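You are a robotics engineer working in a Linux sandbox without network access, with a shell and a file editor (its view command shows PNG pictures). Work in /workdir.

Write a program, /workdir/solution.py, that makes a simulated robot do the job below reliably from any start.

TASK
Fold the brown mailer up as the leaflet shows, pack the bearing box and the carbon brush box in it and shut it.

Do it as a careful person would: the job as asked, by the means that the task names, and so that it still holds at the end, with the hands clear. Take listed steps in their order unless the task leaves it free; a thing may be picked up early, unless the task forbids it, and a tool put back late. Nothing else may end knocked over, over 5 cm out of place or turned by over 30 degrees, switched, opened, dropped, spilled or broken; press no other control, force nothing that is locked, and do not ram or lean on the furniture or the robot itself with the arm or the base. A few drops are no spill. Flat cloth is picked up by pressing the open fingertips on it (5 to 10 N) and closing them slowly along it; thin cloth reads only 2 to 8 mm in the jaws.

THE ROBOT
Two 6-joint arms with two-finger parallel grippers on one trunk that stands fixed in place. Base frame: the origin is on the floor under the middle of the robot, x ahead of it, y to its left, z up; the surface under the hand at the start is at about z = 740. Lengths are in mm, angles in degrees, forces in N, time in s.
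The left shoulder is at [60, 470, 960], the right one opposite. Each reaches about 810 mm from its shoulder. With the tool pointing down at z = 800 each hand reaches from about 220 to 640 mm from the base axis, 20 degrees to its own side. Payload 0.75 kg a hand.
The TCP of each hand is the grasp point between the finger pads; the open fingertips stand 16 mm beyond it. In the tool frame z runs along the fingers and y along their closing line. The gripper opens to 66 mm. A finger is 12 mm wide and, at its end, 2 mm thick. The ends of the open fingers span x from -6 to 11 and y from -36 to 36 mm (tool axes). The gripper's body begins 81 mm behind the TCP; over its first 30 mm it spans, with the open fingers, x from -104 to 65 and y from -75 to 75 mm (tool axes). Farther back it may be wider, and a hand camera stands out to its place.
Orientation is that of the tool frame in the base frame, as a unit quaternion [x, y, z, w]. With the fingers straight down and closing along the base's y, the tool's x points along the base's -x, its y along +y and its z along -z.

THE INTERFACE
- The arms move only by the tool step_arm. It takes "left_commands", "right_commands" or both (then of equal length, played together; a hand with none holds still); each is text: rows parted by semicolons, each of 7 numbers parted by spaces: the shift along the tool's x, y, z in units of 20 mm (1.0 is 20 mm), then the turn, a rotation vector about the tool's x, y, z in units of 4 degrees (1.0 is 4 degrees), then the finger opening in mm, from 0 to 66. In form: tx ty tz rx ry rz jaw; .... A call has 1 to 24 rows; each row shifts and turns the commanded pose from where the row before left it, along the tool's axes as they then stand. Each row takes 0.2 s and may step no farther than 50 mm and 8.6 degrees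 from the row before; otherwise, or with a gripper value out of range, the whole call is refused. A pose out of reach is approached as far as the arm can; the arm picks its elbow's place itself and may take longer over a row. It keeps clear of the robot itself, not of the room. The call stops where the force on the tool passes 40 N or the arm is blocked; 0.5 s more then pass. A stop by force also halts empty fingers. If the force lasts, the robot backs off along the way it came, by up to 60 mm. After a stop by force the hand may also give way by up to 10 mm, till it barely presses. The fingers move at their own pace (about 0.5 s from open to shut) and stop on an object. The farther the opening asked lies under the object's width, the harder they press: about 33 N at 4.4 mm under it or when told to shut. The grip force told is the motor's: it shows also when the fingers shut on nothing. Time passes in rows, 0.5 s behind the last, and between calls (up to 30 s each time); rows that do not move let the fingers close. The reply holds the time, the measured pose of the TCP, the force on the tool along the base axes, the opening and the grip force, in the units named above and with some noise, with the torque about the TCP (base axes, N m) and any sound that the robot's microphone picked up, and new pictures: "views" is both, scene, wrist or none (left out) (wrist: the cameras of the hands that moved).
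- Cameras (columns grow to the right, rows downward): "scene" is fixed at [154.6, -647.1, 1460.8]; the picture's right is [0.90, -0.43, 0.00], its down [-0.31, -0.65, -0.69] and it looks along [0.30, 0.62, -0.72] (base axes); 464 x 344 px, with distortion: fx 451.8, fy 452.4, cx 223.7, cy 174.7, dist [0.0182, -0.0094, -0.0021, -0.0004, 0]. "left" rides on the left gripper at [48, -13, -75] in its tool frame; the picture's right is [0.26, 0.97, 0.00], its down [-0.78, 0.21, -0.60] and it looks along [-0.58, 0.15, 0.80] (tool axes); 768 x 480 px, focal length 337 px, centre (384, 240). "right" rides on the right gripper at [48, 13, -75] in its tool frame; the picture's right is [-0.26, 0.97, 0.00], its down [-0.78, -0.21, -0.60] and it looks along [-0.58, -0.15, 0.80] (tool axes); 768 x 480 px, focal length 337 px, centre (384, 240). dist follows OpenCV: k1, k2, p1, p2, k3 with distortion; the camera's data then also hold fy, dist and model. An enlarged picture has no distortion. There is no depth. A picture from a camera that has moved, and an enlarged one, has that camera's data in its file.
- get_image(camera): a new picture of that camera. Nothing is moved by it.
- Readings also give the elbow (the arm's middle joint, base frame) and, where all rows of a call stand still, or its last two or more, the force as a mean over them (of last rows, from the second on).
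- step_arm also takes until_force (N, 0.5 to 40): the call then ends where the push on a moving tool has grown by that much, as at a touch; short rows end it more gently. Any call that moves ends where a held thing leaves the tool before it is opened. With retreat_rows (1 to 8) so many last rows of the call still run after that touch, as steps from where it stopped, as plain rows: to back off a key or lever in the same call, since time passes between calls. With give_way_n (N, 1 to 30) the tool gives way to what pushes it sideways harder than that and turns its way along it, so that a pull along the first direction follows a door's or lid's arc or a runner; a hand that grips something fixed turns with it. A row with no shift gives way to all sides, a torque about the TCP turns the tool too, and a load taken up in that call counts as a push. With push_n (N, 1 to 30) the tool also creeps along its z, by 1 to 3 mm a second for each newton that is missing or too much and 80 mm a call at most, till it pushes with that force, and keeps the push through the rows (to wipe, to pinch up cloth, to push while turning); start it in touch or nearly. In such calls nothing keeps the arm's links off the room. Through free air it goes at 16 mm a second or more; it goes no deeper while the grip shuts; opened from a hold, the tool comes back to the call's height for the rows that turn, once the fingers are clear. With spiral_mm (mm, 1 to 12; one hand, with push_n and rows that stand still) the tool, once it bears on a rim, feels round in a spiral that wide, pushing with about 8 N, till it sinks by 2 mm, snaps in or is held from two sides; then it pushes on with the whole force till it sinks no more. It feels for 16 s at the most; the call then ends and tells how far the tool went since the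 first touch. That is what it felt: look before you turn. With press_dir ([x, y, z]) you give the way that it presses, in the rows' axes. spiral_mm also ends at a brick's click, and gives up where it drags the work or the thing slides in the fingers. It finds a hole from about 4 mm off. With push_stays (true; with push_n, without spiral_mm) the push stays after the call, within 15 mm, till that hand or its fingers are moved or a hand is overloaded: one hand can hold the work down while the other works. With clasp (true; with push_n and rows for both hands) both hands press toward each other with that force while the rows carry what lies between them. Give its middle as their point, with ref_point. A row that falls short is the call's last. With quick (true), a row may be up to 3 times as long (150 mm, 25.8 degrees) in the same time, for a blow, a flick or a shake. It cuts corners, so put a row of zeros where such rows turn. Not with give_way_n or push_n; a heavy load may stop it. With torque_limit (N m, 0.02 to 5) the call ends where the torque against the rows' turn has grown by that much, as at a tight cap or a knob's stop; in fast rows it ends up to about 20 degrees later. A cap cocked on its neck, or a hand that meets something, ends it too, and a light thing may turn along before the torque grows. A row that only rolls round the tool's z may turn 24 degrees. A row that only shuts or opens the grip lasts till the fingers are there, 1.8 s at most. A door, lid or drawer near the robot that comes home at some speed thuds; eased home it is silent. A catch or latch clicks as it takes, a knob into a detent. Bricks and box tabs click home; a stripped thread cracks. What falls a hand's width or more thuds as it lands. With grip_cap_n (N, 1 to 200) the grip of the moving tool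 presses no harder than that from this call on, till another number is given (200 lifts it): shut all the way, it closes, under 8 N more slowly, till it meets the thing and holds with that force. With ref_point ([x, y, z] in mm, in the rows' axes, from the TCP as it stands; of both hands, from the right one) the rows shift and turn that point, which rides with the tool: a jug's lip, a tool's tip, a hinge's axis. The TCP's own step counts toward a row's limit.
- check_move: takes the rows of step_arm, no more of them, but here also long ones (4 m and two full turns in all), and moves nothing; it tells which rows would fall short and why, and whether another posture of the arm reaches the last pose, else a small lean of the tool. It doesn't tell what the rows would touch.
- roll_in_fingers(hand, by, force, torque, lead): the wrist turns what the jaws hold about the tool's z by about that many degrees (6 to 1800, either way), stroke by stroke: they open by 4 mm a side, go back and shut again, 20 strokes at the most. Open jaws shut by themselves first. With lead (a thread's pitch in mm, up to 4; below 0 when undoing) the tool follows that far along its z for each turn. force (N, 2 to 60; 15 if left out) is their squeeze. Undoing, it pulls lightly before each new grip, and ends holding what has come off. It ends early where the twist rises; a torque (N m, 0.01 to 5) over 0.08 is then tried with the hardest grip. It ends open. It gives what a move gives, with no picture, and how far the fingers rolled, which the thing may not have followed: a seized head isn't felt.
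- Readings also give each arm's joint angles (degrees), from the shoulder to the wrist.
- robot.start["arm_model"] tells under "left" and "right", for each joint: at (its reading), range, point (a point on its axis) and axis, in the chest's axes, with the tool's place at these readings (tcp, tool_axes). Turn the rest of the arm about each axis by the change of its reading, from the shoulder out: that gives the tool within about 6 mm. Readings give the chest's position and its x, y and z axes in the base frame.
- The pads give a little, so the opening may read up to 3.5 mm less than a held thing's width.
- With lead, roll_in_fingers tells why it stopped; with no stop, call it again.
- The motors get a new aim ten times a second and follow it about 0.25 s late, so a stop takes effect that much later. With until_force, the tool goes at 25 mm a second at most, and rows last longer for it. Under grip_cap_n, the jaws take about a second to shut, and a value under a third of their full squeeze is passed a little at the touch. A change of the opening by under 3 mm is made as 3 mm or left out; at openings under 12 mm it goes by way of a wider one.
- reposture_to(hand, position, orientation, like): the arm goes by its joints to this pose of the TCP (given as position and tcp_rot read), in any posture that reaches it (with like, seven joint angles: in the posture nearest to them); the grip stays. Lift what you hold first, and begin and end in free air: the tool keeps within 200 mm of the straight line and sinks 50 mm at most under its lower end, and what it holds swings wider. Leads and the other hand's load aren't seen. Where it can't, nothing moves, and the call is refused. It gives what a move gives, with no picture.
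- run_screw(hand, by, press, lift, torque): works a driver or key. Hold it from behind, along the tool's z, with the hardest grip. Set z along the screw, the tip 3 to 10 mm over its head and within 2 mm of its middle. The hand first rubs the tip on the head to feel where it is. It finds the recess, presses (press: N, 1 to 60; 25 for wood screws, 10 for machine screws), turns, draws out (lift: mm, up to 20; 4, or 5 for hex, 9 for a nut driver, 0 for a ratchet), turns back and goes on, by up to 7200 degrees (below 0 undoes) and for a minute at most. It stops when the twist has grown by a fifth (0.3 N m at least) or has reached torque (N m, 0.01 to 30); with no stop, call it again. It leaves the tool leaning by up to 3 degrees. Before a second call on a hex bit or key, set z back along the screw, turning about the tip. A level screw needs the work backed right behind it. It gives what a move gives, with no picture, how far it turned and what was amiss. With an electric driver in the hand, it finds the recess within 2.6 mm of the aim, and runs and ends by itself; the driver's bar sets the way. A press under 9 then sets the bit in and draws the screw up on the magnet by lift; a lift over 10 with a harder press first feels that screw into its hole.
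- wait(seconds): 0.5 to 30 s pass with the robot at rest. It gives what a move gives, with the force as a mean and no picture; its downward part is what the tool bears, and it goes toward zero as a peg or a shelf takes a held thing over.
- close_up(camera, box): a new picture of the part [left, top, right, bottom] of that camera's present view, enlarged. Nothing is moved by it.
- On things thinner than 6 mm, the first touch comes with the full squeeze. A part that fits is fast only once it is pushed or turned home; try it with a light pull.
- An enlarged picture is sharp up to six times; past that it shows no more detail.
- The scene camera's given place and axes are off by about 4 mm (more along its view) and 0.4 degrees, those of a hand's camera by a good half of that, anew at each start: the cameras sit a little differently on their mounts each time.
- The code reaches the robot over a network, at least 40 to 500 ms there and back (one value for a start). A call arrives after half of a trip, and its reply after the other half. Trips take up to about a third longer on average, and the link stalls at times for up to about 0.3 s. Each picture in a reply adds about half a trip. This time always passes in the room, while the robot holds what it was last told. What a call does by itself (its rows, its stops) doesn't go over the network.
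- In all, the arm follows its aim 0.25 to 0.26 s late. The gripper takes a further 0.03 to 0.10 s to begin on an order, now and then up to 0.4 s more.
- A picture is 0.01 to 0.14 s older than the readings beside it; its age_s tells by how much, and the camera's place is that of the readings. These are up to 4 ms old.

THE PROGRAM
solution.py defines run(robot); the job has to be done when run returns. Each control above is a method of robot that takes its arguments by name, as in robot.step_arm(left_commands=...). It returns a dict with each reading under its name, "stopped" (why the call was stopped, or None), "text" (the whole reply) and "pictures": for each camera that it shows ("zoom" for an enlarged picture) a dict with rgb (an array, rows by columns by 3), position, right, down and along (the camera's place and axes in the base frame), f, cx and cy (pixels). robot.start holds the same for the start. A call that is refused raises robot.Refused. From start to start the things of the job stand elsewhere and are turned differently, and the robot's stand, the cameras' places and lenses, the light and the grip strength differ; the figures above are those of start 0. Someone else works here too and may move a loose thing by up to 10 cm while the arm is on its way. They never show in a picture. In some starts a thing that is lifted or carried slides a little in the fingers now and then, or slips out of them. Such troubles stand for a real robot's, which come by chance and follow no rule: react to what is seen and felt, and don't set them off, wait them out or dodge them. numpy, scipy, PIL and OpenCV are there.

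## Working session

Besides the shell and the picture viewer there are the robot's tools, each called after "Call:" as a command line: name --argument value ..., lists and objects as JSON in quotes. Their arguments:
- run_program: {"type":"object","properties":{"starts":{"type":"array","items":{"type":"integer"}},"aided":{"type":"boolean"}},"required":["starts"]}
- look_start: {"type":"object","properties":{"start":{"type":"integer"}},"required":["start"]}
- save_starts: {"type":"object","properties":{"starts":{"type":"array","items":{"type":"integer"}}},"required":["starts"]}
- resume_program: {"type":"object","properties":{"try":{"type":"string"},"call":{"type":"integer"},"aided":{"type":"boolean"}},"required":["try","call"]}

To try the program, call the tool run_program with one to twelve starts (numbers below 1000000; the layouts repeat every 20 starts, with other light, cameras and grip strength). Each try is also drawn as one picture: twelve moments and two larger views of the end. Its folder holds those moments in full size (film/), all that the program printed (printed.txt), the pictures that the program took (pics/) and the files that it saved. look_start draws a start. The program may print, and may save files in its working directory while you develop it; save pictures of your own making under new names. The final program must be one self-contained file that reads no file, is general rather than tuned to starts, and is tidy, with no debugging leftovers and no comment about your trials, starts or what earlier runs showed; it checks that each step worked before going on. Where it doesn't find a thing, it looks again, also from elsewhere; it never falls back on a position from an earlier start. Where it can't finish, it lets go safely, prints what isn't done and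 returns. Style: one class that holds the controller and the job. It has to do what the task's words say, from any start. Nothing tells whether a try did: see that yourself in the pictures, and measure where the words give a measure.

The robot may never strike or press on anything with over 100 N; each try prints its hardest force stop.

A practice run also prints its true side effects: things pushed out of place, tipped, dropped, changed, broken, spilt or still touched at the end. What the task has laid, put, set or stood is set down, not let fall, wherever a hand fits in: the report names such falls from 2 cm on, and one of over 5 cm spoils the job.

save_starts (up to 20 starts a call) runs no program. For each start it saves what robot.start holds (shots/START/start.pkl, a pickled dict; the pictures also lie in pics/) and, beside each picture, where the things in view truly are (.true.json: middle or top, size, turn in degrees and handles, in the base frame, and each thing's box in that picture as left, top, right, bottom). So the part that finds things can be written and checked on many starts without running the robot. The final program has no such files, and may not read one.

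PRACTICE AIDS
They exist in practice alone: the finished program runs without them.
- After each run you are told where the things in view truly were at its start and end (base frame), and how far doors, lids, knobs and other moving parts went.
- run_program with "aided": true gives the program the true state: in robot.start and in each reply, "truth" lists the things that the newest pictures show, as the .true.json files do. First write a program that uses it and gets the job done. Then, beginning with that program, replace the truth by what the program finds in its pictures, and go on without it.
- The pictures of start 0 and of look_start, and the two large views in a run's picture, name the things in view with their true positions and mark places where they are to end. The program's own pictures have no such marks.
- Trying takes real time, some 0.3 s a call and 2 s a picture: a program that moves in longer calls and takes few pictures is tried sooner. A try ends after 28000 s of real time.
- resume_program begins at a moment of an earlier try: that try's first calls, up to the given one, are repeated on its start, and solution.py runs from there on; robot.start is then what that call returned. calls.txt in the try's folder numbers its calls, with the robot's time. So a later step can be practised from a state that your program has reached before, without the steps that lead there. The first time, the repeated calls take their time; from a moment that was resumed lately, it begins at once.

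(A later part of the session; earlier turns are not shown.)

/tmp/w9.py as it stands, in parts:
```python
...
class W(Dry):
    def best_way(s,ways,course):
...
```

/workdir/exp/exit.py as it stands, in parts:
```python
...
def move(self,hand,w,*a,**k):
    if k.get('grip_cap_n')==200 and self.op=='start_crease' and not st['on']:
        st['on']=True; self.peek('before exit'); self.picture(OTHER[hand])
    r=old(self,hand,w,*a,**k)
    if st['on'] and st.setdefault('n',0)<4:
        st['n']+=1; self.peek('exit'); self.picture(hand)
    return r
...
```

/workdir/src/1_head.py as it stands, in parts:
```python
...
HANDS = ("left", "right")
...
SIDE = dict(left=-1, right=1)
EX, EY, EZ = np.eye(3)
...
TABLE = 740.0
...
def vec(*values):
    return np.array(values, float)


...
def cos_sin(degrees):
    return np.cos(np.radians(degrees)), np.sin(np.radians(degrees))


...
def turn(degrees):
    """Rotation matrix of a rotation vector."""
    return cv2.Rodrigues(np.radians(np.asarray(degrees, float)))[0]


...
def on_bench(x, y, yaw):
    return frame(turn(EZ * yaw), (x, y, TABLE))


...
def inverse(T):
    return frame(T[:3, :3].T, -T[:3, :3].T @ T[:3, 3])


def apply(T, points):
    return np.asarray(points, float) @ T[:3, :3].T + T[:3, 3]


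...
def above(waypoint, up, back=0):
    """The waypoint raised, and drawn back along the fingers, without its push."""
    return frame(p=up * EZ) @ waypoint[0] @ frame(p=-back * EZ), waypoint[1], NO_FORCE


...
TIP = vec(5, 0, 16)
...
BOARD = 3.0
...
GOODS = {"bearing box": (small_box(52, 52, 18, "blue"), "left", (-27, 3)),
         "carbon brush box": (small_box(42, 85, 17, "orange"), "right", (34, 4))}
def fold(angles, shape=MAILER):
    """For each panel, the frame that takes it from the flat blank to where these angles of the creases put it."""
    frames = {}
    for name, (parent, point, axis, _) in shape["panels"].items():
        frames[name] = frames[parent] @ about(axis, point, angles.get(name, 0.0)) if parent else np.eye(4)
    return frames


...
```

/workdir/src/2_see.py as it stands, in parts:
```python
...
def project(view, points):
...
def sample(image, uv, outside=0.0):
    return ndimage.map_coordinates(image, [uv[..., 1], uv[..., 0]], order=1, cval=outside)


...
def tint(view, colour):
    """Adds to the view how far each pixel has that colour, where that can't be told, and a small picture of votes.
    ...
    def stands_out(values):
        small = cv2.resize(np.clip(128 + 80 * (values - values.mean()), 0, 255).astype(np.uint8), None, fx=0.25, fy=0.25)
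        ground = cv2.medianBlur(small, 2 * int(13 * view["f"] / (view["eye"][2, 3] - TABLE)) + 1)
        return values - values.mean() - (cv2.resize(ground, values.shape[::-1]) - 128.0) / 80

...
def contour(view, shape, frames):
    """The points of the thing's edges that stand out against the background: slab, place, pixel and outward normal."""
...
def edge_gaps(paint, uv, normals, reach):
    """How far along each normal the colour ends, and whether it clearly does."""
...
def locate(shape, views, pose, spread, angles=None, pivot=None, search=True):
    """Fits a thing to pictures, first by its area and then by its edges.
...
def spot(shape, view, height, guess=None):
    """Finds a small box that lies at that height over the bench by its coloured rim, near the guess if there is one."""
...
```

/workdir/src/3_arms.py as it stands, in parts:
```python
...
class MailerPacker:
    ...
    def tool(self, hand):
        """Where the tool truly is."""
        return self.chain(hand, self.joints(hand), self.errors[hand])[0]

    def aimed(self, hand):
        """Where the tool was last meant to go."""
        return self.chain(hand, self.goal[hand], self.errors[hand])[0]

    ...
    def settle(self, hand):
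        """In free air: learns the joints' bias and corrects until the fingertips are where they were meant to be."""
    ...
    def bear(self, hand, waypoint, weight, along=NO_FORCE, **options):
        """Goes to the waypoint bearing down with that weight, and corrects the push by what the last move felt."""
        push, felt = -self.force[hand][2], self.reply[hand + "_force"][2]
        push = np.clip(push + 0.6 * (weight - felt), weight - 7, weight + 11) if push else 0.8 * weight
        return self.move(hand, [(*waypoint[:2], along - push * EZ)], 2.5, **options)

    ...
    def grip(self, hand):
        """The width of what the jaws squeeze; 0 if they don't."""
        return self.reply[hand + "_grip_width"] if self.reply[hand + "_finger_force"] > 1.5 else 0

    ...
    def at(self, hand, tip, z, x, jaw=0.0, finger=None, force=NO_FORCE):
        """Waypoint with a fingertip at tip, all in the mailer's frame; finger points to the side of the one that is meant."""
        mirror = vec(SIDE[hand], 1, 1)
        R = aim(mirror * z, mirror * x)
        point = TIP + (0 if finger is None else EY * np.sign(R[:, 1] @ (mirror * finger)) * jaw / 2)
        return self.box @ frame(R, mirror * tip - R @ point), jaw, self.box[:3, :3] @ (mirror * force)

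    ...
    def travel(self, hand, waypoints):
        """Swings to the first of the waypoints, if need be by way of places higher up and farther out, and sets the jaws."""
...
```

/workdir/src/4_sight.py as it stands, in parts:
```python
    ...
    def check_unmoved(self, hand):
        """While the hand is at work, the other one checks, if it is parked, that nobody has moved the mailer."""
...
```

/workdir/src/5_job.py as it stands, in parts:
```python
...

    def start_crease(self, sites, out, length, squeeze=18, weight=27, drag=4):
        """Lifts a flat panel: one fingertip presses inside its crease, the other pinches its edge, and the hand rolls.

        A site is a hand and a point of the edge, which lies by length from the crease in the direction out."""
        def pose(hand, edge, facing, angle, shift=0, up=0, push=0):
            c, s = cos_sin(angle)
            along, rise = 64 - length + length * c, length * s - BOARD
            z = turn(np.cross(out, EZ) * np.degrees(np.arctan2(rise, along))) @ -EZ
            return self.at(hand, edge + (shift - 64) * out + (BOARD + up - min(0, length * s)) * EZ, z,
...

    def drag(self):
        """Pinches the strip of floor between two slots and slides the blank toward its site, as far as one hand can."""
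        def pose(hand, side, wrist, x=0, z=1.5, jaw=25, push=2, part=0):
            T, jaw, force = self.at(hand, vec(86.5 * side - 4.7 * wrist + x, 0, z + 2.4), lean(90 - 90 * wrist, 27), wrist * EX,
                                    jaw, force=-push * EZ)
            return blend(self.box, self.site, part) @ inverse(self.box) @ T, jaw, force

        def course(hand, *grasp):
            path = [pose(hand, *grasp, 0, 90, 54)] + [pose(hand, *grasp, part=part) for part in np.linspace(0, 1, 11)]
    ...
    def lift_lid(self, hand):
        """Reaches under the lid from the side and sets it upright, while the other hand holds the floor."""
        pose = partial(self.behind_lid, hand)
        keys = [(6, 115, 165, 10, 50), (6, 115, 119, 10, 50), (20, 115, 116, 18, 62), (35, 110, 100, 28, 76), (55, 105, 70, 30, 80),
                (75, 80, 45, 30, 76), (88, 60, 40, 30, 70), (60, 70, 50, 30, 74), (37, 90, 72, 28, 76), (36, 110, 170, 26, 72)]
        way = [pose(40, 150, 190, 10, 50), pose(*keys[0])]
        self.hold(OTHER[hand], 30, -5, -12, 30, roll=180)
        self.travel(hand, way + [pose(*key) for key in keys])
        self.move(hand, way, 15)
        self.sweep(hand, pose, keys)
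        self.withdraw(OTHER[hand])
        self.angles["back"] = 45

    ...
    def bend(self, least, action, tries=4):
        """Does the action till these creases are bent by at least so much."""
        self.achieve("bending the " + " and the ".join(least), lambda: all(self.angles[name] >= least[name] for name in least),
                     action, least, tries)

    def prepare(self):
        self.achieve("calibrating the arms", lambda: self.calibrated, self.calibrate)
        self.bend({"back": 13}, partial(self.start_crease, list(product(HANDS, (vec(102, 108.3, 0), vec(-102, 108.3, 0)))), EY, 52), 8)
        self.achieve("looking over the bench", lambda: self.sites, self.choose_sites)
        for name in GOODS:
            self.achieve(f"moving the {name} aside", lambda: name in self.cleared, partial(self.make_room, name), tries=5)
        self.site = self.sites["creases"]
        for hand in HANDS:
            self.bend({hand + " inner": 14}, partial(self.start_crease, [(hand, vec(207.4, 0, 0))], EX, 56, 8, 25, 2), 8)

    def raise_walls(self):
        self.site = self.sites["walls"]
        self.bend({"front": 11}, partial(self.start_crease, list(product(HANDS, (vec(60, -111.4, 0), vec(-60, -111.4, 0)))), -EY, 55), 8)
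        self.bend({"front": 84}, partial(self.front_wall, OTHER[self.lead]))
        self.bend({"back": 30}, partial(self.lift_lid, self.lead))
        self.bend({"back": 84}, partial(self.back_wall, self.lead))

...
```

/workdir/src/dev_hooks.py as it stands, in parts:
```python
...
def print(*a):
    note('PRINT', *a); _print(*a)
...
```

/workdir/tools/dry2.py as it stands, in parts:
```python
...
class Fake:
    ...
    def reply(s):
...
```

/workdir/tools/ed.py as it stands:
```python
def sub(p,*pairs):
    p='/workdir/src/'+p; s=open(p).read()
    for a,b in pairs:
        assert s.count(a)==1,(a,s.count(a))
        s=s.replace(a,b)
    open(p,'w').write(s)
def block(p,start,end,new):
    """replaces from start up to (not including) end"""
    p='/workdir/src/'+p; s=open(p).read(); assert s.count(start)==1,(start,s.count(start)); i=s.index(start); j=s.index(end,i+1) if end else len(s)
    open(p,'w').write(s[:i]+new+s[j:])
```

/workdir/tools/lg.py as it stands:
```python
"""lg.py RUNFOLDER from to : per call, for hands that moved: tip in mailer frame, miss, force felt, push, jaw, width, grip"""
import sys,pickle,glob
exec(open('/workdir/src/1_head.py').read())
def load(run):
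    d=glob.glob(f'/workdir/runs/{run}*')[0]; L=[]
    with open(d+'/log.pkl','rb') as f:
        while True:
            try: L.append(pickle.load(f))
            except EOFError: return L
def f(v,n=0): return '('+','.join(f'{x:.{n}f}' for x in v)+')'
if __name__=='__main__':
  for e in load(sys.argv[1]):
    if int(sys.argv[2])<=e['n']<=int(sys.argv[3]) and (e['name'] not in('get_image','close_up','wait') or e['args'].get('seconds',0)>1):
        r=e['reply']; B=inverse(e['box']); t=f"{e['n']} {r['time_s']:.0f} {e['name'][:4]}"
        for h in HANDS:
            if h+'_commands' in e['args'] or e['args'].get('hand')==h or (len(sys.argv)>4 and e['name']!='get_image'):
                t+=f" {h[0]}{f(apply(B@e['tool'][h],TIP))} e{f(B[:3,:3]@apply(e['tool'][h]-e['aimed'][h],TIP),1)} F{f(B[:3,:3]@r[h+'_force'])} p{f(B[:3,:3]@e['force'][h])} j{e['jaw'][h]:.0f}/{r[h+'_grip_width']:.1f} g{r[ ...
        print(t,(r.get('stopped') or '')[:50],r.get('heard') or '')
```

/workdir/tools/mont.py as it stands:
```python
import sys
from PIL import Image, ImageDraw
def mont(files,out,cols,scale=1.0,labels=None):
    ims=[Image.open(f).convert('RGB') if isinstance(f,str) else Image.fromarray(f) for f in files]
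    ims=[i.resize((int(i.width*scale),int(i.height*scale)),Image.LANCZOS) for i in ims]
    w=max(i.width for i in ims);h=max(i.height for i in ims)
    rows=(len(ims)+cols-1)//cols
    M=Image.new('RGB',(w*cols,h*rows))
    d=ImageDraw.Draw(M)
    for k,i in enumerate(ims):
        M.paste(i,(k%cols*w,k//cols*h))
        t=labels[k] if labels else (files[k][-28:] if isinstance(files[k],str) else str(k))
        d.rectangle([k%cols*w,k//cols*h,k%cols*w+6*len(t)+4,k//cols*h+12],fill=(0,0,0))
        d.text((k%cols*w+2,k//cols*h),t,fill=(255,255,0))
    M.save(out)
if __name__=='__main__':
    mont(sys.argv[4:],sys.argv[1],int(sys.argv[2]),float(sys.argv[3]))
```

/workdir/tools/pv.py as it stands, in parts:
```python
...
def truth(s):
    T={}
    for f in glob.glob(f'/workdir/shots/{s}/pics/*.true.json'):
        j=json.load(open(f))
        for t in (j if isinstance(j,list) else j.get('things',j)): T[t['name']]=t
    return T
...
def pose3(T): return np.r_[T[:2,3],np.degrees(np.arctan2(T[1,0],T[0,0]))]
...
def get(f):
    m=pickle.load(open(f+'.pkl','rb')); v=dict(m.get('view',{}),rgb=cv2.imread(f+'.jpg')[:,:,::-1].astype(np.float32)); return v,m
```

```bash
cd /workdir; cat tools/ed.py; cat > /tmp/e.py <<'EOF'
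exec(open('/workdir/tools/ed.py').read())
block('5_job.py','    def start_crease(','    def drag(','''    def start_crease(self, sites, out, length, squeeze, weight=27, drag=4, skew=0):
        """Lifts a flat panel: one fingertip presses inside its crease, the other pinches its edge, and the hand rolls.

        A site is a hand and a point of the edge, which lies by length from the crease in the direction out. A skew
        brings the pressing fingertip in from that side, away from the slit beside the ear."""
        def pose(hand, edge, facing, angle, shift=0, up=0, push=0):
            (c, s), across = cos_sin(angle), turn(-EZ * skew * np.sign(edge[0])) @ out
            line = 64 * across + length * (c - 1) * out + (length * s - BOARD) * EZ
            x = np.cross(line, EZ)
            return self.at(hand, edge - 64 * across + shift * out + (BOARD + up - min(0, length * s)) * EZ, np.cross(line, x),
                           facing * x, np.linalg.norm(line), -out, -push * EZ)

        def course(*way):
            return [pose(*way, 0, 5, 110)] + [pose(*way, angle) for angle in range(0, 55, 9)]

        def cap(angle):
            return max(8, squeeze * (1, 0.75, 1.2)[self.tries % 3] * np.interp(angle, (2, 10, 22, 34), (0.7, 1, 1, 0.5)))

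        way = self.best_way([(*site, facing) for site in sites for facing in (1, -1)], course)
        hand, roll = way[0], partial(pose, *way)
        inward = -self.box[:3, :3] @ (out * (SIDE[hand], 1, 1))
        self.travel(hand, course(*way))
        self.move(hand, [roll(-2, 5, 40), roll(-2, 5, 6)], grip_cap_n=cap(0))
        self.check_unmoved(hand)
        self.settle(hand)
        self.move(hand, [roll(-2, 5, 0, 4), roll(-2, -4, 0, 4)], 2)
        short = max(0, apply(self.aimed(hand) - self.tool(hand), TIP) @ inward)
        self.move(hand, [roll(-2, -4 - short, 0, 4), roll(-2, -3, 0, 4)], 2)
        self.bear(hand, roll(1, -3), weight)
        self.bear(hand, (roll(1.3, -3)[0], 54), weight, drag * inward, stay=2)
        play = roll(1.3)[1] - self.grip(hand)
        for angle in range(6, 55, 4):
            T, jaw, _ = roll(angle, -3)
            if play > 8 or not self.bear(hand, (T, jaw - play - (9 if angle < 25 else 6)), weight, drag * inward, gripping=True,
                                         grip_cap_n=cap(angle)) or jaw - play - self.grip(hand) > 4.5:
                break
        here = self.aimed(hand), min(66, self.reply[hand + "_grip_width"] + 4), -8 * EZ
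        self.move(hand, [here], stay=1, grip_cap_n=200)
        self.move(hand, [above(here, 8)], 5)
        self.move(hand, [roll(angle, 0, 40)], 15)
        self.move(hand, [roll(angle / 2, 0, 110)], 15)

''')
sub('5_job.py',
 ('''        self.bend({"back": 13}, partial(self.start_crease, list(product(HANDS, (vec(102, 108.3, 0), vec(-102, 108.3, 0)))), EY, 52), 8)''',
  '''        ear_edges = list(product(HANDS, (vec(102, 108.3, 0), vec(-102, 108.3, 0))))
        self.bend({"back": 11}, partial(self.start_crease, ear_edges, EY, 52, 17, skew=9), 8)'''),
 ('''-EY, 55), 8)''','''-EY, 55, 14), 8)'''),
 ('keys = [(6, 115, 165, 10, 50), (6, 115, 119, 10, 50)','keys = [(5, 115, 165, 10, 50), (5, 115, 119, 10, 50)'))
EOF
python3 /tmp/e.py; cat runs/075_start31/dev.txt | cut -c1-200; cat runs/075_start39/dev.txt | tail -22 | cut -c1-200; cat tools/spots.py tools/false.py
```

```text
def sub(p,*pairs):
    p='/workdir/src/'+p; s=open(p).read()
    for a,b in pairs:
        assert s.count(a)==1,(a,s.count(a))
        s=s.replace(a,b)
    open(p,'w').write(s)
def block(p,start,end,new):
    """replaces from start up to (not including) end"""
    p='/workdir/src/'+p; s=open(p).read(); assert s.count(start)==1,(start,s.count(start)); i=s.index(start); j=s.index(end,i+1) if end else len(s)
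    open(p,'w').write(s[:i]+new+s[j:])
[0] calibrate try0
  errors (-0.3,0.2,0.4,-0.0,-0.9,3.5,0.2,-1.1,-0.2,0.2,-0.5,0.1,0.3,0.1,0.1,0.1,-0.1,-0.0,-0.8,-1.8) (0.2,-0.1,0.1,0.8,-1.4,-0.2,-0.2,1.1,-0.2,0.0,0.0,-0.1,3.3,-1.3,-1.4,-0.0,-0.2,-0.0,-0.3,-0.2) W (0
  look 73 t91 (353,-27,-72) off(-0.5,0.0,-0.0)
[73] start_crease B try0
  look 99 t126 (348,-29,-71) off(0.2,0.3,-0.4) B-0/?
[99] start_crease B try1
  look 123 t160 (344,-32,-69) off(-0.4,0.4,-0.8) B-0/?
[123] start_crease B try2
  look 158 t207 (341,-34,-68) off(-0.2,1.2,-0.3) B13/?
[158] choose_sites try0
   lead right
  look 176 t230 (341,-34,-68) off(-0.2,1.2,-0.3)
[176] make_room bearing box try0
PRINT Trouble: the bearing box can't be found
  look 220 t279 (341,-33,-68) off(-0.4,0.8,-0.2)
[220] make_room bearing box try1
PRINT Trouble: the bearing box can't be found
  look 264 t329 (341,-34,-67) off(-0.3,0.8,-0.2)
[264] make_room bearing box try2
PRINT Trouble: the bearing box can't be found
  look 308 t378 (341,-34,-68) off(-0.3,0.8,-0.3)
[308] make_room bearing box try3
PRINT Trouble: the bearing box can't be found
  look 352 t426 (341,-34,-68) off(-0.0,0.7,-0.3)
[352] make_room bearing box try4
REFUSED reposture_to (23,7,0,96,9,77,17) it found no way there; nothing moved
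PRINT Trouble: the bearing box can't be found
  look 397 t482 (341,-33,-68) off(-0.5,1.1,-0.3)
PRINT Stopped, as moving the bearing box aside didn't work. Not done: starting the creases, raising the front and back walls, turning the ears in, rolling the side walls over, packing the two boxes, s
cpu 14 time 481.7 calls 397
  look 490 t705 (390,30,-79) off(-0.7,-0.3,0.3) F4/?
[490] start_crease F try3
   518 thud 
  look 523 t755 (388,41,-82) off(0.0,-0.7,0.0) F20/?
[523] front_wall right F try0
  look 557 t816 (390,41,-80) off(0.4,-0.1,0.1) F87/?
[557] lift_lid left B try0
  look 587 t873 (389,39,-80) off(-0.4,-0.4,-0.3) B36/?
[587] back_wall left B try0
PRINT Trouble: the left hand can't reach its work
  look 603 t899 (389,39,-80) off(-0.1,0.8,-0.4) B35/?
[603] back_wall left B try1
PRINT Trouble: the left hand can't reach its work
  look 618 t924 (388,39,-80) off(-0.3,-0.2,-0.4) B35/?
[618] back_wall left B try2
PRINT Trouble: the left hand can't reach its work
  look 634 t950 (389,39,-80) off(-0.4,0.3,-0.4) B35/?
[634] back_wall left B try3
PRINT Trouble: the left hand can't reach its work
  look 650 t975 (388,39,-80) off(0.1,0.1,-0.4) B35/? rbe-4/-0
PRINT Stopped, as bending the back didn't work. Not done: raising the front and back walls, turning the ears in, rolling the side walls over, packing the two boxes, shutting the lid.
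cpu 17 time 975.1 calls 650
"""spots.py runs... : checks spot() on the saved pictures"""
import sys; A=sys.argv[1:]
exec(open('/workdir/tools/pv.py').read())
GOODS=GOODS
def cases(runs):
    for r in runs:
        for d in sorted(glob.glob(f'/workdir/runs/{r}*')):
            last=None
            for f in my(d.split('/')[-1]):
                if 'zoom' in f: continue
                m=pickle.load(open(f+'.pkl','rb'))
                if m['op'] not in ('make_room','<lambda>','carry','pack_one'): continue
                hand=f.split('_')[-1]
                for name,(shape,own,_) in GOODS.items():
                    t=m['truth'].get(name)
                    if not t or t['call']!=m['n']: continue
                    h=3 if t['centre'][2]>750 else 0
                    if t['centre'][2]>760: continue
                    T=m['W']@on_bench(*t['centre'][:2],t['yaw']+90)@frame(p=h*EZ)
                    u=project(m['view'],T[:3,3]+9*EZ); dist=np.linalg.norm(T[:3,3]-m['view']['eye'][:3,3])
                    parked=hand in m['parked']
                    if parked and not (h and hand!=own): continue
                    if 60<u[0]<700 and 40<u[1]<440 and dist<520: yield f,name,T,h,dist,parked
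if __name__=='__main__':
    bad=[];n=0;E=[]
    for f,name,T,h,dist,parked in cases(A):
        v,m=get(f); shape=GOODS[name][0]
        cor=project(v,apply(T,shape['corners'][:,1:]+9*EZ))
        if sample(tint(v,'brown')['hidden'],cor,1).sum()>1.5: continue
        P=spot(shape,v,h); n+=1
        e=None if P is None else pose3(inverse(T)@P)
        if e is not None: e[2]=(e[2]+45)%90-45
        if e is None or np.abs(e).max()>4: bad.append(f); print(f.split('runs/')[1],name[:4],h,int(dist),e)
        else: E.append(e)
    print(n,'cases',len(bad),'bad; rms',np.sqrt((np.array(E)**2).mean(0)))
"""false.py runs... : global spot() on every unparked bench picture; prints finds that are not at the truth, and misses"""
import sys; A=sys.argv[1:]
exec(open('/workdir/tools/pv.py').read())
src=open('/workdir/src/2_see.py').read(); src=src[src.index('def spot('):].replace('    return pose if','    global INFO; INFO=match,share,pose\n    return pose if'); exec(src)
G=[];Bd=[]
for r in A:
  for d in sorted(glob.glob(f'/workdir/runs/{r}*')):
    for f in my(d.split('/')[-1]):
        if 'zoom' in f: continue
        m=pickle.load(open(f+'.pkl','rb')); hand=f.split('_')[-1]
        if m['op'] not in ('make_room','<lambda>','choose_sites') or hand in m['parked'] or m['view']['eye'][2,3]<1030: continue
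        v,m=get(f)
        for name,(shape,own,_) in GOODS.items():
            t=m['truth'].get(name)
            if not t: continue
            P=spot(shape,v,0); T=m['W']@on_bench(*t['centre'][:2],0); e=np.linalg.norm((INFO[2]-T)[:2,3])
            if e<6: G.append(INFO[:2])
            else: Bd.append(INFO[:2])
            if (P is not None and e>6) or (P is None and e<6) or (e>6 and INFO[0]>.2 and INFO[1]>.45): print(f.split('runs/')[1],name[:4],'FOUND' if P is not None else 'none','err',int(e),np.round(INFO[:2],2),pose3(INFO[2]).round())
print(len(G),np.percentile(G,[0,10,50],axis=0).T,len(Bd),np.percentile(Bd,[90,100],axis=0).T)
```

```bash
cd /workdir; cat tools/pv.py; OMP_NUM_THREADS=1 timeout 500 python3 tools/false.py 075_start31 2>&1 | tail -12; ls runs/075_start31/my | grep jpg | sed -n 30,50p | tr '\n' ' '; python3 tools/lg.py 075_start39 495 522
```

```text
import sys,glob,pickle,time,json; sys.path[:0]=['/workdir/tools']
exec(open('/workdir/src/1_head.py').read()+open('/workdir/src/2_see.py').read())
from mont import mont
np.set_printoptions(suppress=True,precision=2,linewidth=200)
def cam(c): return frame(square(np.array([c["right"], c["down"], c["along"]]).T), c["position"])
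def shot(s,k):
    c=json.load(open(f'/workdir/shots/{s}/pics/000_{k}.json')); c['rgb']=cv2.imread(f'/workdir/shots/{s}/pics/000_{k}.png')[:,:,::-1].astype(np.float32); c['eye']=cam(c); return c
def truth(s):
    T={}
    for f in glob.glob(f'/workdir/shots/{s}/pics/*.true.json'):
        j=json.load(open(f))
        for t in (j if isinstance(j,list) else j.get('things',j)): T[t['name']]=t
    return T
def overlay(view,shape,pose,angles={},zoom=None):
    F=pose@np.array(list(fold(angles,shape).values())); I=view['rgb'].clip(0,255).astype(np.uint8).copy(); t=tint(view,shape['colour'])
    I[t['hidden']>0]//=2
    sl,P,uv,n=contour(view,shape,F); g,ok=edge_gaps(t['paint'],uv,n,2.5)
    for u,o,gg in zip(uv,ok,g): cv2.circle(I,(int(round(u[0])),int(round(u[1]))),1,(0,200,0) if o and abs(gg)<1.5 else (255,0,0),-1)
    if zoom:
        u=project(view,pose[:3,3]); I=cv2.getRectSubPix(I,(zoom,zoom),(float(u[0]),float(u[1])))
    return I
def pose3(T): return np.r_[T[:2,3],np.degrees(np.arctan2(T[1,0],T[0,0]))]
def my(run,n=None):
    """saved pictures of a run: list of meta dicts with view (rgb loaded lazily by get)"""
    d=glob.glob(f'/workdir/runs/{run}*')[0]
    return sorted(f[:-4] for f in glob.glob(d+'/my/*.pkl') if n is None or int(f.split('/')[-1][:4]) in n)
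def get(f):
    m=pickle.load(open(f+'.pkl','rb')); v=dict(m.get('view',{}),rgb=cv2.imread(f+'.jpg')[:,:,::-1].astype(np.float32)); return v,m
075_start31/my/0323_left bear none err 2 [0.39 0.5 ] [463. 252.  27.]
075_start31/my/0326_left bear none err 3 [0.27 0.62] [461. 251.  27.]
075_start31/my/0344_right carb none err 29 [0.37 0.61] [ 479. -286.   41.]
075_start31/my/0356_left bear none err 0 [0.4  0.48] [462. 254.  31.]
075_start31/my/0359_left bear none err 3 [0.35 0.46] [465. 256.  29.]
075_start31/my/0362_left bear none err 4 [0.21 0.4 ] [460. 259.  27.]
075_start31/my/0368_left bear none err 3 [0.42 0.48] [462. 252.  27.]
075_start31/my/0371_left bear none err 3 [0.28 0.6 ] [461. 251.  27.]
075_start31/my/0389_right carb none err 29 [0.38 0.59] [ 480. -286.   40.]
54 [[0.2  0.26 0.42]
 [0.4  0.46 0.69]] 74 [[0.31 0.39]
 [0.58 0.68]]
0123_right.jpg 0128_right.jpg 0156_left.jpg 0158_right.jpg 0161_left.jpg 0164_left.jpg 0167_right.jpg 0170_right.jpg 0174_left.jpg 0176_right.jpg 0179_left.jpg 0182_left.jpg 0185_left.jpg 0188_left.jpg 0191_left.jpg 0194_left.jpg 0197_right.jpg 0200_right.jpg 0203_right.jpg 0206_right.jpg 0209_right.jpg 496 714 step l(-60,-85,8) e(-0.1,-0.6,-0.0) F(-4,-0,1) p(0,0,0) j64/66.0 g0  
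497 716 step l(-61,-84,2) e(-0.7,-8.2,-0.6) F(-5,-7,7) p(0,0,-4) j64/66.0 g0  
498 719 step l(-61,-73,2) e(-0.8,3.0,-0.3) F(5,3,1) p(0,0,-4) j64/65.6 g0  
499 720 step l(-63,-76,1) e(-3.1,-0.0,-0.7) F(0,-1,14) p(0,0,-20) j64/66.0 g0  
500 722 step l(-63,-76,2) e(-3.5,-0.1,-0.7) F(-1,-6,23) p(0,4,-28) j54/59.2 g12  
501 724 step l(-63,-76,4) e(-3.3,-0.2,-0.7) F(-5,-4,18) p(0,4,-31) j53/59.1 g11  
502 725 step l(-63,-76,5) e(-3.3,-0.2,-0.9) F(-5,-5,18) p(0,4,-36) j53/58.9 g11  
503 726 step l(-63,-76,7) e(-3.2,-0.4,-0.7) F(-5,-6,18) p(0,4,-38) j52/58.6 g14  
504 728 step l(-63,-75,9) e(-3.4,-0.4,-0.9) F(-7,-6,21) p(0,4,-38) j52/58.4 g13  
505 729 step l(-63,-76,10) e(-3.4,-1.3,-1.3) F(-5,-6,19) p(0,4,-38) j52/52.2 g2  
506 730 step l(-63,-75,12) e(-3.3,-1.6,-1.5) F(-6,-8,19) p(0,4,-38) j51/52.2 g2  
507 732 step l(-63,-74,14) e(-3.2,-1.3,-1.5) F(-5,-7,18) p(0,4,-38) j51/52.1 g7  
508 734 step l(-63,-73,15) e(-3.1,-1.7,-1.8) F(-6,-7,17) p(0,4,-38) j50/52.2 g7  
509 735 step l(-63,-72,17) e(-3.1,-1.8,-1.8) F(-4,-7,16) p(0,4,-38) j50/52.1 g10  
510 737 step l(-63,-71,18) e(-2.8,-1.8,-1.4) F(-5,-8,19) p(0,4,-38) j49/51.8 g5  
511 739 step l(-63,-70,20) e(-2.6,-1.8,-1.5) F(-2,-5,19) p(0,4,-38) j49/51.7 g7  
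512 741 step l(-63,-69,21) e(-2.6,-2.1,-1.3) F(-2,-7,16) p(0,4,-38) j48/51.7 g7  
513 742 step l(-63,-67,22) e(-2.6,-2.3,-1.3) F(-7,-8,18) p(0,4,-38) j48/51.7 g7  
514 744 step l(-62,-67,22) e(-2.1,-1.5,-1.6) F(-0,-0,8) p(0,0,-14) j56/54.0 g0  
515 745 step l(-59,-67,31) e(0.8,-1.8,-0.4) F(1,-0,-2) p(0,0,0) j56/55.7 g0  
516 746 step l(-60,-70,62) e(-0.4,-1.7,-1.5) F(6,4,-3) p(0,0,0) j59/58.7 g1  
517 748 step l(-60,-77,124) e(-0.0,-0.1,-0.0) F(6,3,-2) p(0,0,0) j62/61.8 g0  
518 751 repo l(-232,0,267) e(0.5,1.1,0.8) F(1,5,-1) p(0,0,0) j62/61.7 g0  thud
519 752 step l(-232,0,267) e(0.1,1.4,0.9) F(0,3,-0) p(0,0,0) j66/65.7 g0  
```

```bash
cd /workdir; cat > /tmp/v.py <<'EOF'
exec(open('/workdir/tools/pv.py').read())
rows=[]
for f in ('075_start31/my/0179_left','075_start31/my/0182_left','075_start31/my/0191_left'):
    v,m=get('/workdir/runs/'+f); t=tint(v,'blue'); T=m['W']@on_bench(*m['truth']['bearing box']['centre'][:2],0); u=project(v,T[:3,3]+18*EZ)
    c=lambda I:cv2.resize(cv2.getRectSubPix(np.float32(I),(140,140),(float(u[0]),float(u[1]))),None,fx=3,fy=3,interpolation=cv2.INTER_NEAREST)
    g=lambda I:np.repeat(c(I*255)[...,None],3,2)
    rows.append(np.hstack([cv2.resize(v['rgb'],(672,420)),c(v['rgb']),g(t['hue']),g(t['paint'])])); print(v['grey'])
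cv2.imwrite('/workdir/view/m.png',np.vstack(rows)[...,::-1].clip(0,255))
EOF
python3 /tmp/v.py
```

```text
[167.3  154.94 159.84]
[167.3  154.94 159.84]
[167.3  154.94 159.84][ WARN:0@0.550] global loadsave.cpp:1063 imwrite_ Unsupported depth image for selected encoder is fallbacked to CV_8U.
```

View /workdir/view/m.png

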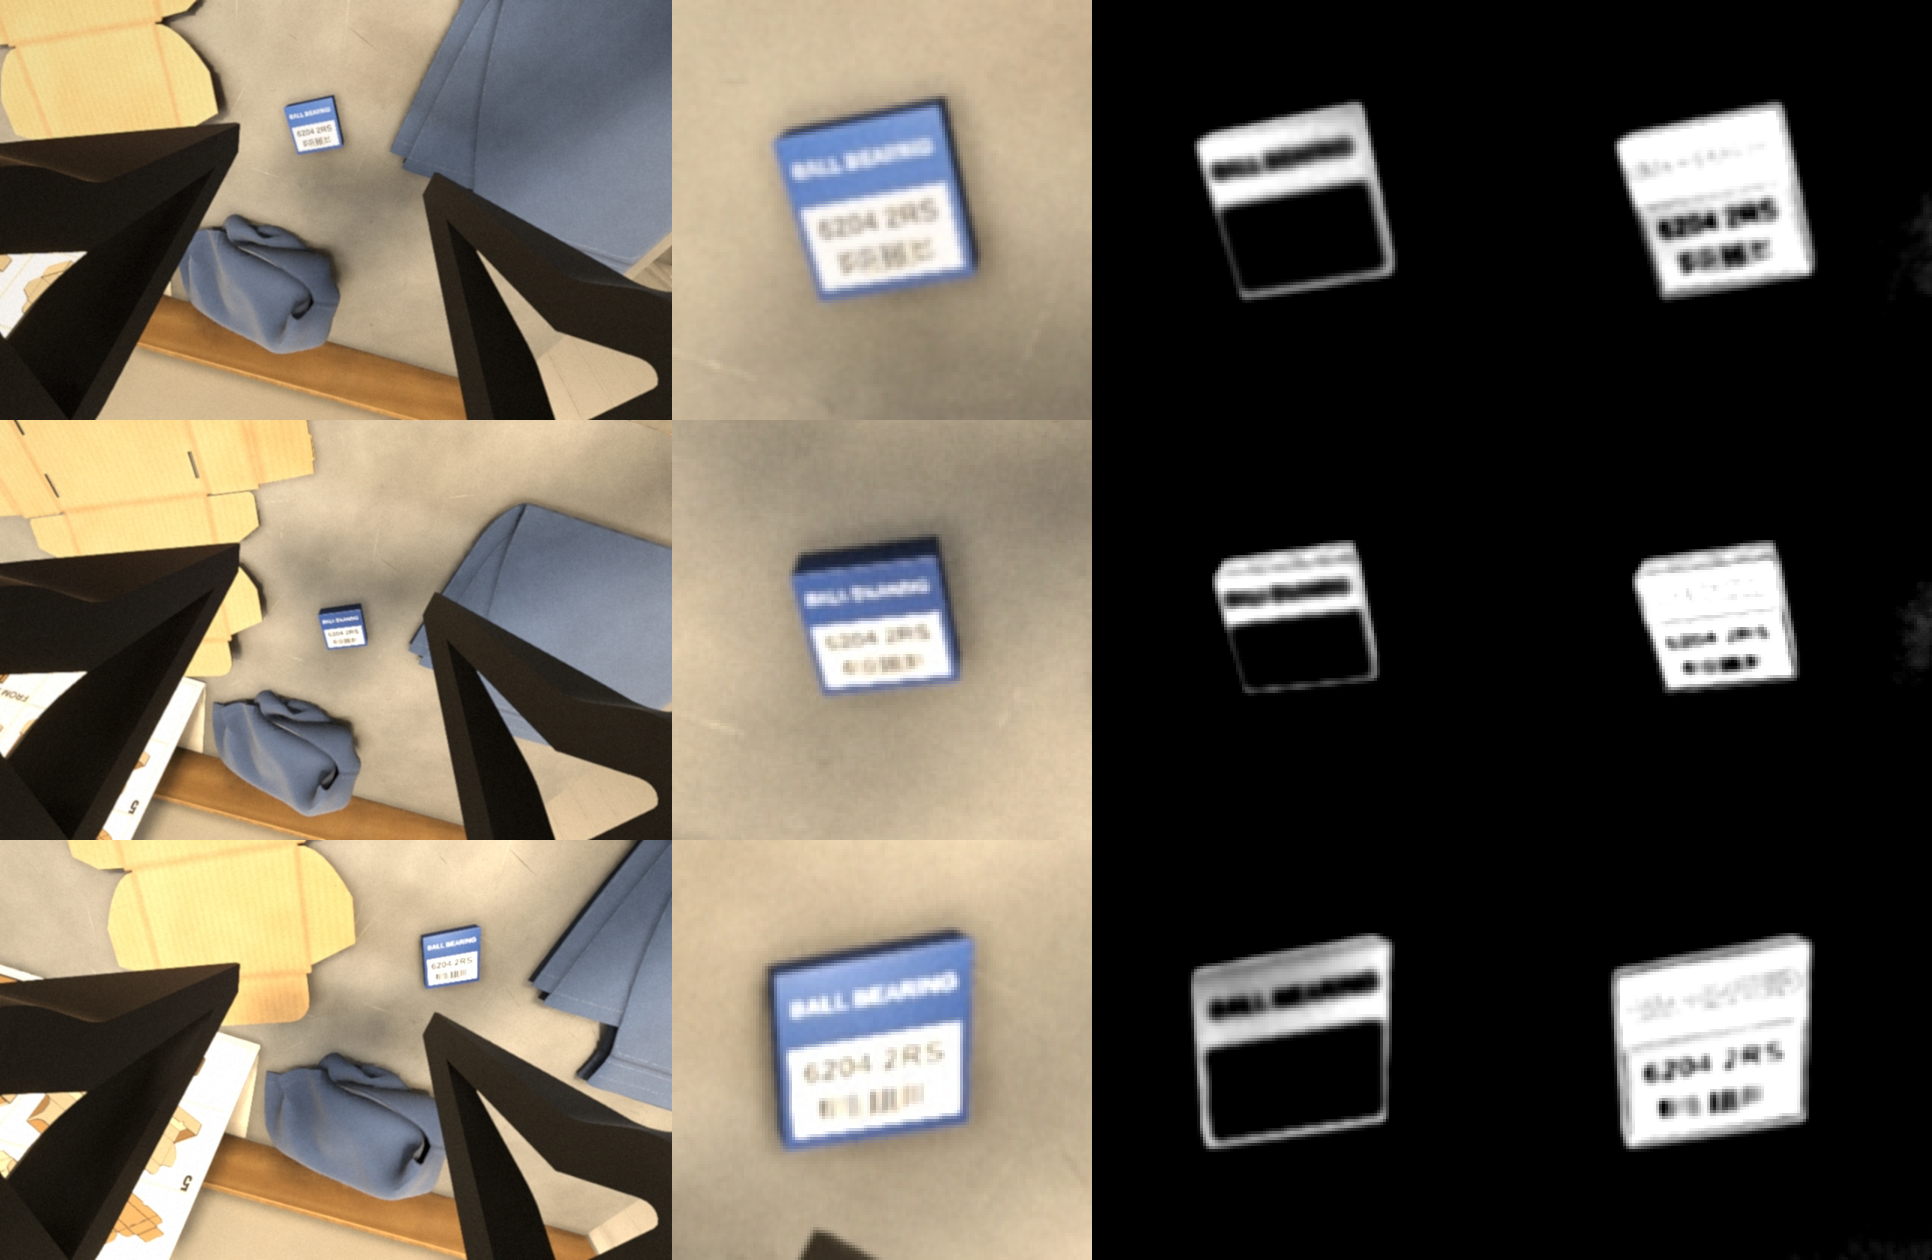

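```bash
cd /workdir; cat > /tmp/v.py <<'EOF'
exec(open('/workdir/tools/pv.py').read())
print({(n,tuple(truth(s)[n]['size'])) for s in range(20) for n in GOODS if n in truth(s)})
rows=[]
for f in ('075_start31/my/0179_left','075_start31/my/0182_left','075_start31/my/0191_left'):
    v,m=get('/workdir/runs/'+f); t=tint(v,'blue'); tr=m['truth']['bearing box']; T=m['W']@on_bench(*tr['centre'][:2],tr['yaw']); u=project(v,T[:3,3]+18*EZ); sh=GOODS['bearing box'][0]
    P,_,share,_=locate(sh,[v],T,[4,4,0,0,0,6],search=False); print(tr['size'],tr['centre'],share,pose3(inverse(T)@P))
    F=P@np.array(list(fold({},sh).values())); sl,Q,uv,n=contour(v,sh,F); g,ok=edge_gaps(t['paint'],uv,n,2.5); print(len(g),g.round(1)[::3])
    u=u.round(); I=cv2.resize(cv2.getRectSubPix(np.float32(v['rgb']),(101,101),(float(u[0]),float(u[1]))),None,fx=6,fy=6,interpolation=cv2.INTER_NEAREST)
    for p,o,gg in zip(uv,ok,g): cv2.circle(I,tuple(((p-u+50.5)*6).astype(int).tolist()),3,(0,200,0) if o and abs(gg)<1.5 else (255,0,0),-1)
    rows.append(I)
cv2.imwrite('/workdir/view/m.png',np.hstack(rows)[...,::-1].clip(0,255).astype(np.uint8))
EOF
python3 /tmp/v.py
```

```text
{('bearing box', (52.0, 52.0, 18.0)), ('carbon brush box', (85.0, 42.0, 17.0))}
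[52.0, 52.0, 18.0] [464.0, 250.0, 749.0] 0.4807692307692308 [-0.3   0.88  2.06]
52 [-2.5 -2.5 -2.5 -2.5  0.  -2.5 -2.3 -2.1 -1.9 -0.1  0.3 -0.4 -0.2 -1.5 -1.1 -0.5 -0.6 -1.6]
[52.0, 52.0, 18.0] [464.0, 250.0, 749.0] 0.46153846153846156 [-0.28 -2.78  1.16]
52 [-2.5 -2.4 -2.4 -2.3 -2.4 -0.5 -0.5 -0.  -0.  -0.2 -0.1 -0.4 -0.5 -2.5 -2.5 -2.5 -2.4 -2.5]
[52.0, 52.0, 18.0] [464.0, 250.0, 749.0] 0.4807692307692308 [-1.14  0.54 -0.37]
52 [-1.9 -2.  -2.1 -2.3 -2.4 -2.4 -2.4 -2.4 -2.5 -0.7 -0.3 -0.2 -0.4 -0.4 -0.1 -0.  -0.1 -0.8]
```

View /workdir/view/m.png

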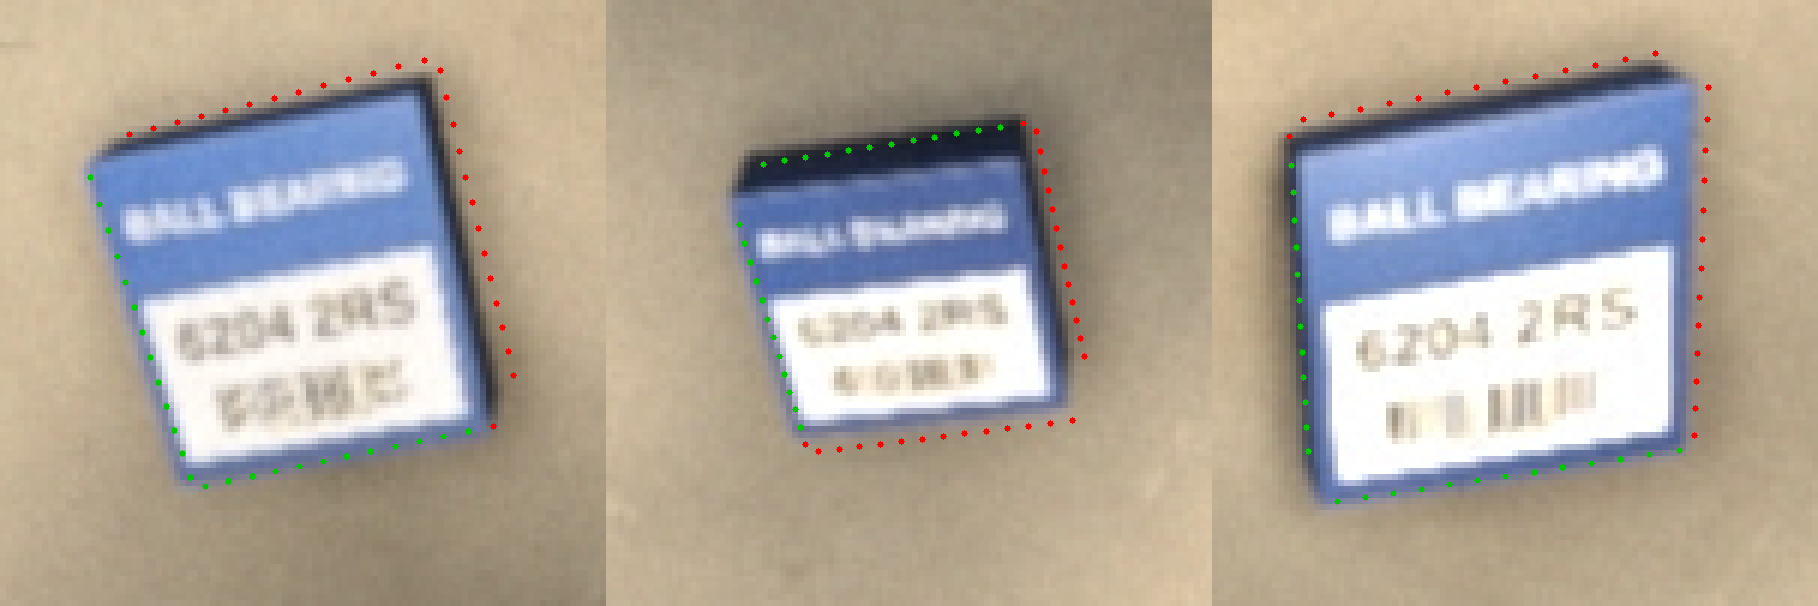

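```bash
cd /workdir; cat > /tmp/e.py <<'EOF'
exec(open('/workdir/tools/ed.py').read())
block('2_see.py','    def stands_out(values):','        dark = (light < 0.2)','''    def ground(values):
        small = cv2.resize(np.clip(128 + 80 * (values - values.mean()), 0, 255).astype(np.uint8), None, fx=0.25, fy=0.25)
        small = cv2.medianBlur(small, 2 * int(13 * view["f"] / (view["eye"][2, 3] - TABLE)) + 1)
        return values.mean() + (cv2.resize(small, values.shape[::-1]) - 128.0) / 80

    if colour not in view:
        rgb = cv2.GaussianBlur(view["rgb"], (0, 0), 0.8) * (view["grey"].mean() / view["grey"]).astype(np.float32)
        red, green, blue = np.log(rgb + 6).transpose(2, 0, 1)
        light = rgb.max(2) / np.percentile(rgb[::4, ::4].max(2), 85)
        if colour == "brown":
            hue = paint = np.clip((red - blue - 0.06) / 0.42, 0, 1)
        else:
            if colour == "blue":
                hue = np.clip((blue - red - np.maximum(ground(blue - red), -0.35) - 0.12) / 0.55, 0, 1)
            else:
                yellow = np.maximum(green - blue - 2.5 * np.maximum(red - green, 0), 0)
                hue = np.clip((red - green - ground(red - green) - yellow - 0.05) / 0.28, 0, 1)
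            paint = np.clip(hue + np.clip((blue - ground(blue) - 0.12) / 0.35, 0, 1), 0, 1)
''')
EOF
python3 /tmp/e.py; sed -i 's/    print(len(G),np/    print(len(G),np/' tools/false.py; (OMP_NUM_THREADS=1 timeout 560 python3 tools/false.py 075 > /tmp/f1.txt 2>&1 & OMP_NUM_THREADS=1 timeout 560 python3 tools/false.py 070 > /tmp/f2.txt 2>&1; wait); cat /tmp/f1.txt | cut -c1-110 | tail -50; cat /tmp/f2.txt | cut -c1-110| tail -30
```

```text
075_start1/my/0146_right carb none err 127 [0.36 0.51] [ 406. -399.   -1.]
075_start1/my/0187_right carb none err 129 [0.3 0.5] [ 410. -399.  176.]
075_start31/my/0185_left bear none err 4 [0.28 0.5 ] [460. 259.  27.]
075_start31/my/0188_left bear none err 1 [0.39 0.69] [462. 254.  28.]
075_start31/my/0212_right carb none err 28 [0.38 0.67] [ 479. -286.   40.]
075_start31/my/0229_left bear none err 4 [0.27 0.5 ] [460. 259.  27.]
075_start31/my/0256_right carb none err 29 [0.39 0.62] [ 480. -286.   41.]
075_start31/my/0273_left bear none err 4 [0.28 0.5 ] [460. 259.  28.]
075_start31/my/0300_right carb none err 29 [0.37 0.61] [ 480. -286.   41.]
075_start31/my/0317_left bear none err 4 [0.28 0.5 ] [460. 259.  27.]
075_start31/my/0344_right carb none err 29 [0.37 0.61] [ 479. -286.   41.]
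075_start31/my/0362_left bear none err 4 [0.28 0.5 ] [460. 259.  27.]
075_start31/my/0365_left bear none err 0 [0.4  0.69] [462. 254.  28.]
075_start31/my/0389_right carb none err 29 [0.38 0.59] [ 480. -286.   40.]
075_start32/my/0145_right carb none err 152 [0.33 0.49] [ 404. -394.    1.]
075_start35/my/0710_left bear none err 1 [0.31 0.98] [389. 210.  69.]
075_start35/my/0713_left carb none err 364 [0.2  0.56] [360.  62.  91.]
075_start36/my/0144_left bear none err 2 [0.27 0.7 ] [413. 194.  46.]
075_start37/my/0142_left bear none err 0 [0.31 0.25] [439. 350.  85.]
075_start37/my/0145_right carb none err 2 [0.36 0.85] [ 426. -277.  111.]
075_start8/my/0148_right carb none err 197 [0.33 0.47] [ 401. -392.    2.]
075_start8/my/0151_right bear none err 761 [0.25 0.5 ] [ 446. -449.   81.]
116 [[0.27 0.4  0.6 ]
 [0.25 0.66 0.85]] 148 [[0.31 0.4 ]
 [0.5  0.85]]
070_start0/my/0173_right carb none err 181 [0.3  0.48] [ 401. -492.  180.]
070_start1/my/0286_right carb none err 127 [0.36 0.52] [ 406. -398.   -0.]
070_start1/my/0336_right carb none err 130 [0.3  0.48] [ 410. -398.  176.]
070_start1/my/0849_right carb none err 130 [0.31 0.5 ] [ 411. -398.  177.]
070_start1/my/0879_right carb none err 130 [0.31 0.5 ] [ 410. -398.  176.]
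070_start1/my/0895_right carb none err 130 [0.31 0.47] [ 410. -398.  176.]
070_start1/my/0911_right carb none err 130 [0.31 0.5 ] [ 410. -398.  176.]
070_start3/my/0131_left bear none err 1 [0.39 0.95] [520. 159.  75.]
070_start4/my/0208_right carb none err 199 [0.31 0.48] [ 405. -440.    2.]
070_start6/my/0163_left bear none err 2 [0.64 0.57] [471. 197.   5.]
070_start9/my/0118_right carb none err 278 [0.4  0.48] [ 622. -262.    2.]
51 [[0.39 0.49 0.64]
 [0.57 0.69 0.96]] 77 [[0.32 0.56]
 [0.48 0.54]]
```

```bash
cd /workdir; cat > /tmp/v.py <<'EOF'
exec(open('/workdir/tools/pv.py').read())
src=open('/workdir/src/2_see.py').read(); src=src[src.index('def spot('):].replace('    return pose if','    global INFO; INFO=match,share,pose\n    return pose if'); exec(src)
C=[('075_start1/my/0146_right',1),('075_start31/my/0212_right',1),('075_start35/my/0713_left',1),('075_start37/my/0145_right',1),('070_start9/my/0118_right',1),('075_start8/my/0151_right',0),('075_start31/my/0185_left',0),('075_start35/my/0710_left',0),('075_start37/my/0142_left',0),('070_start6/my/0163_left',0)]
cols=[]
for f,k in C:
    v,m=get('/workdir/runs/'+f); name=list(GOODS)[k]; sh=GOODS[name][0]; spot(sh,v,0); P=INFO[2]; t=tint(v,sh['colour'])
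    g=np.stack(np.meshgrid(np.arange(-60,60,.65),np.arange(-60,60,.65),[sh['size'][2]],indexing='ij'),-1)[:,:,0]; uv=project(v,apply(P,g))
    I=np.stack([sample(v['rgb'][...,c],uv) for c in range(3)],-1); cols.append(np.vstack([I]+[np.repeat(255*sample(t[x],uv)[...,None],3,2) for x in ('hue','paint')]))
cv2.imwrite('/workdir/view/m.png',np.hstack(cols)[...,::-1].clip(0,255).astype(np.uint8))
EOF
python3 /tmp/v.py
```

```text
(no output)
```

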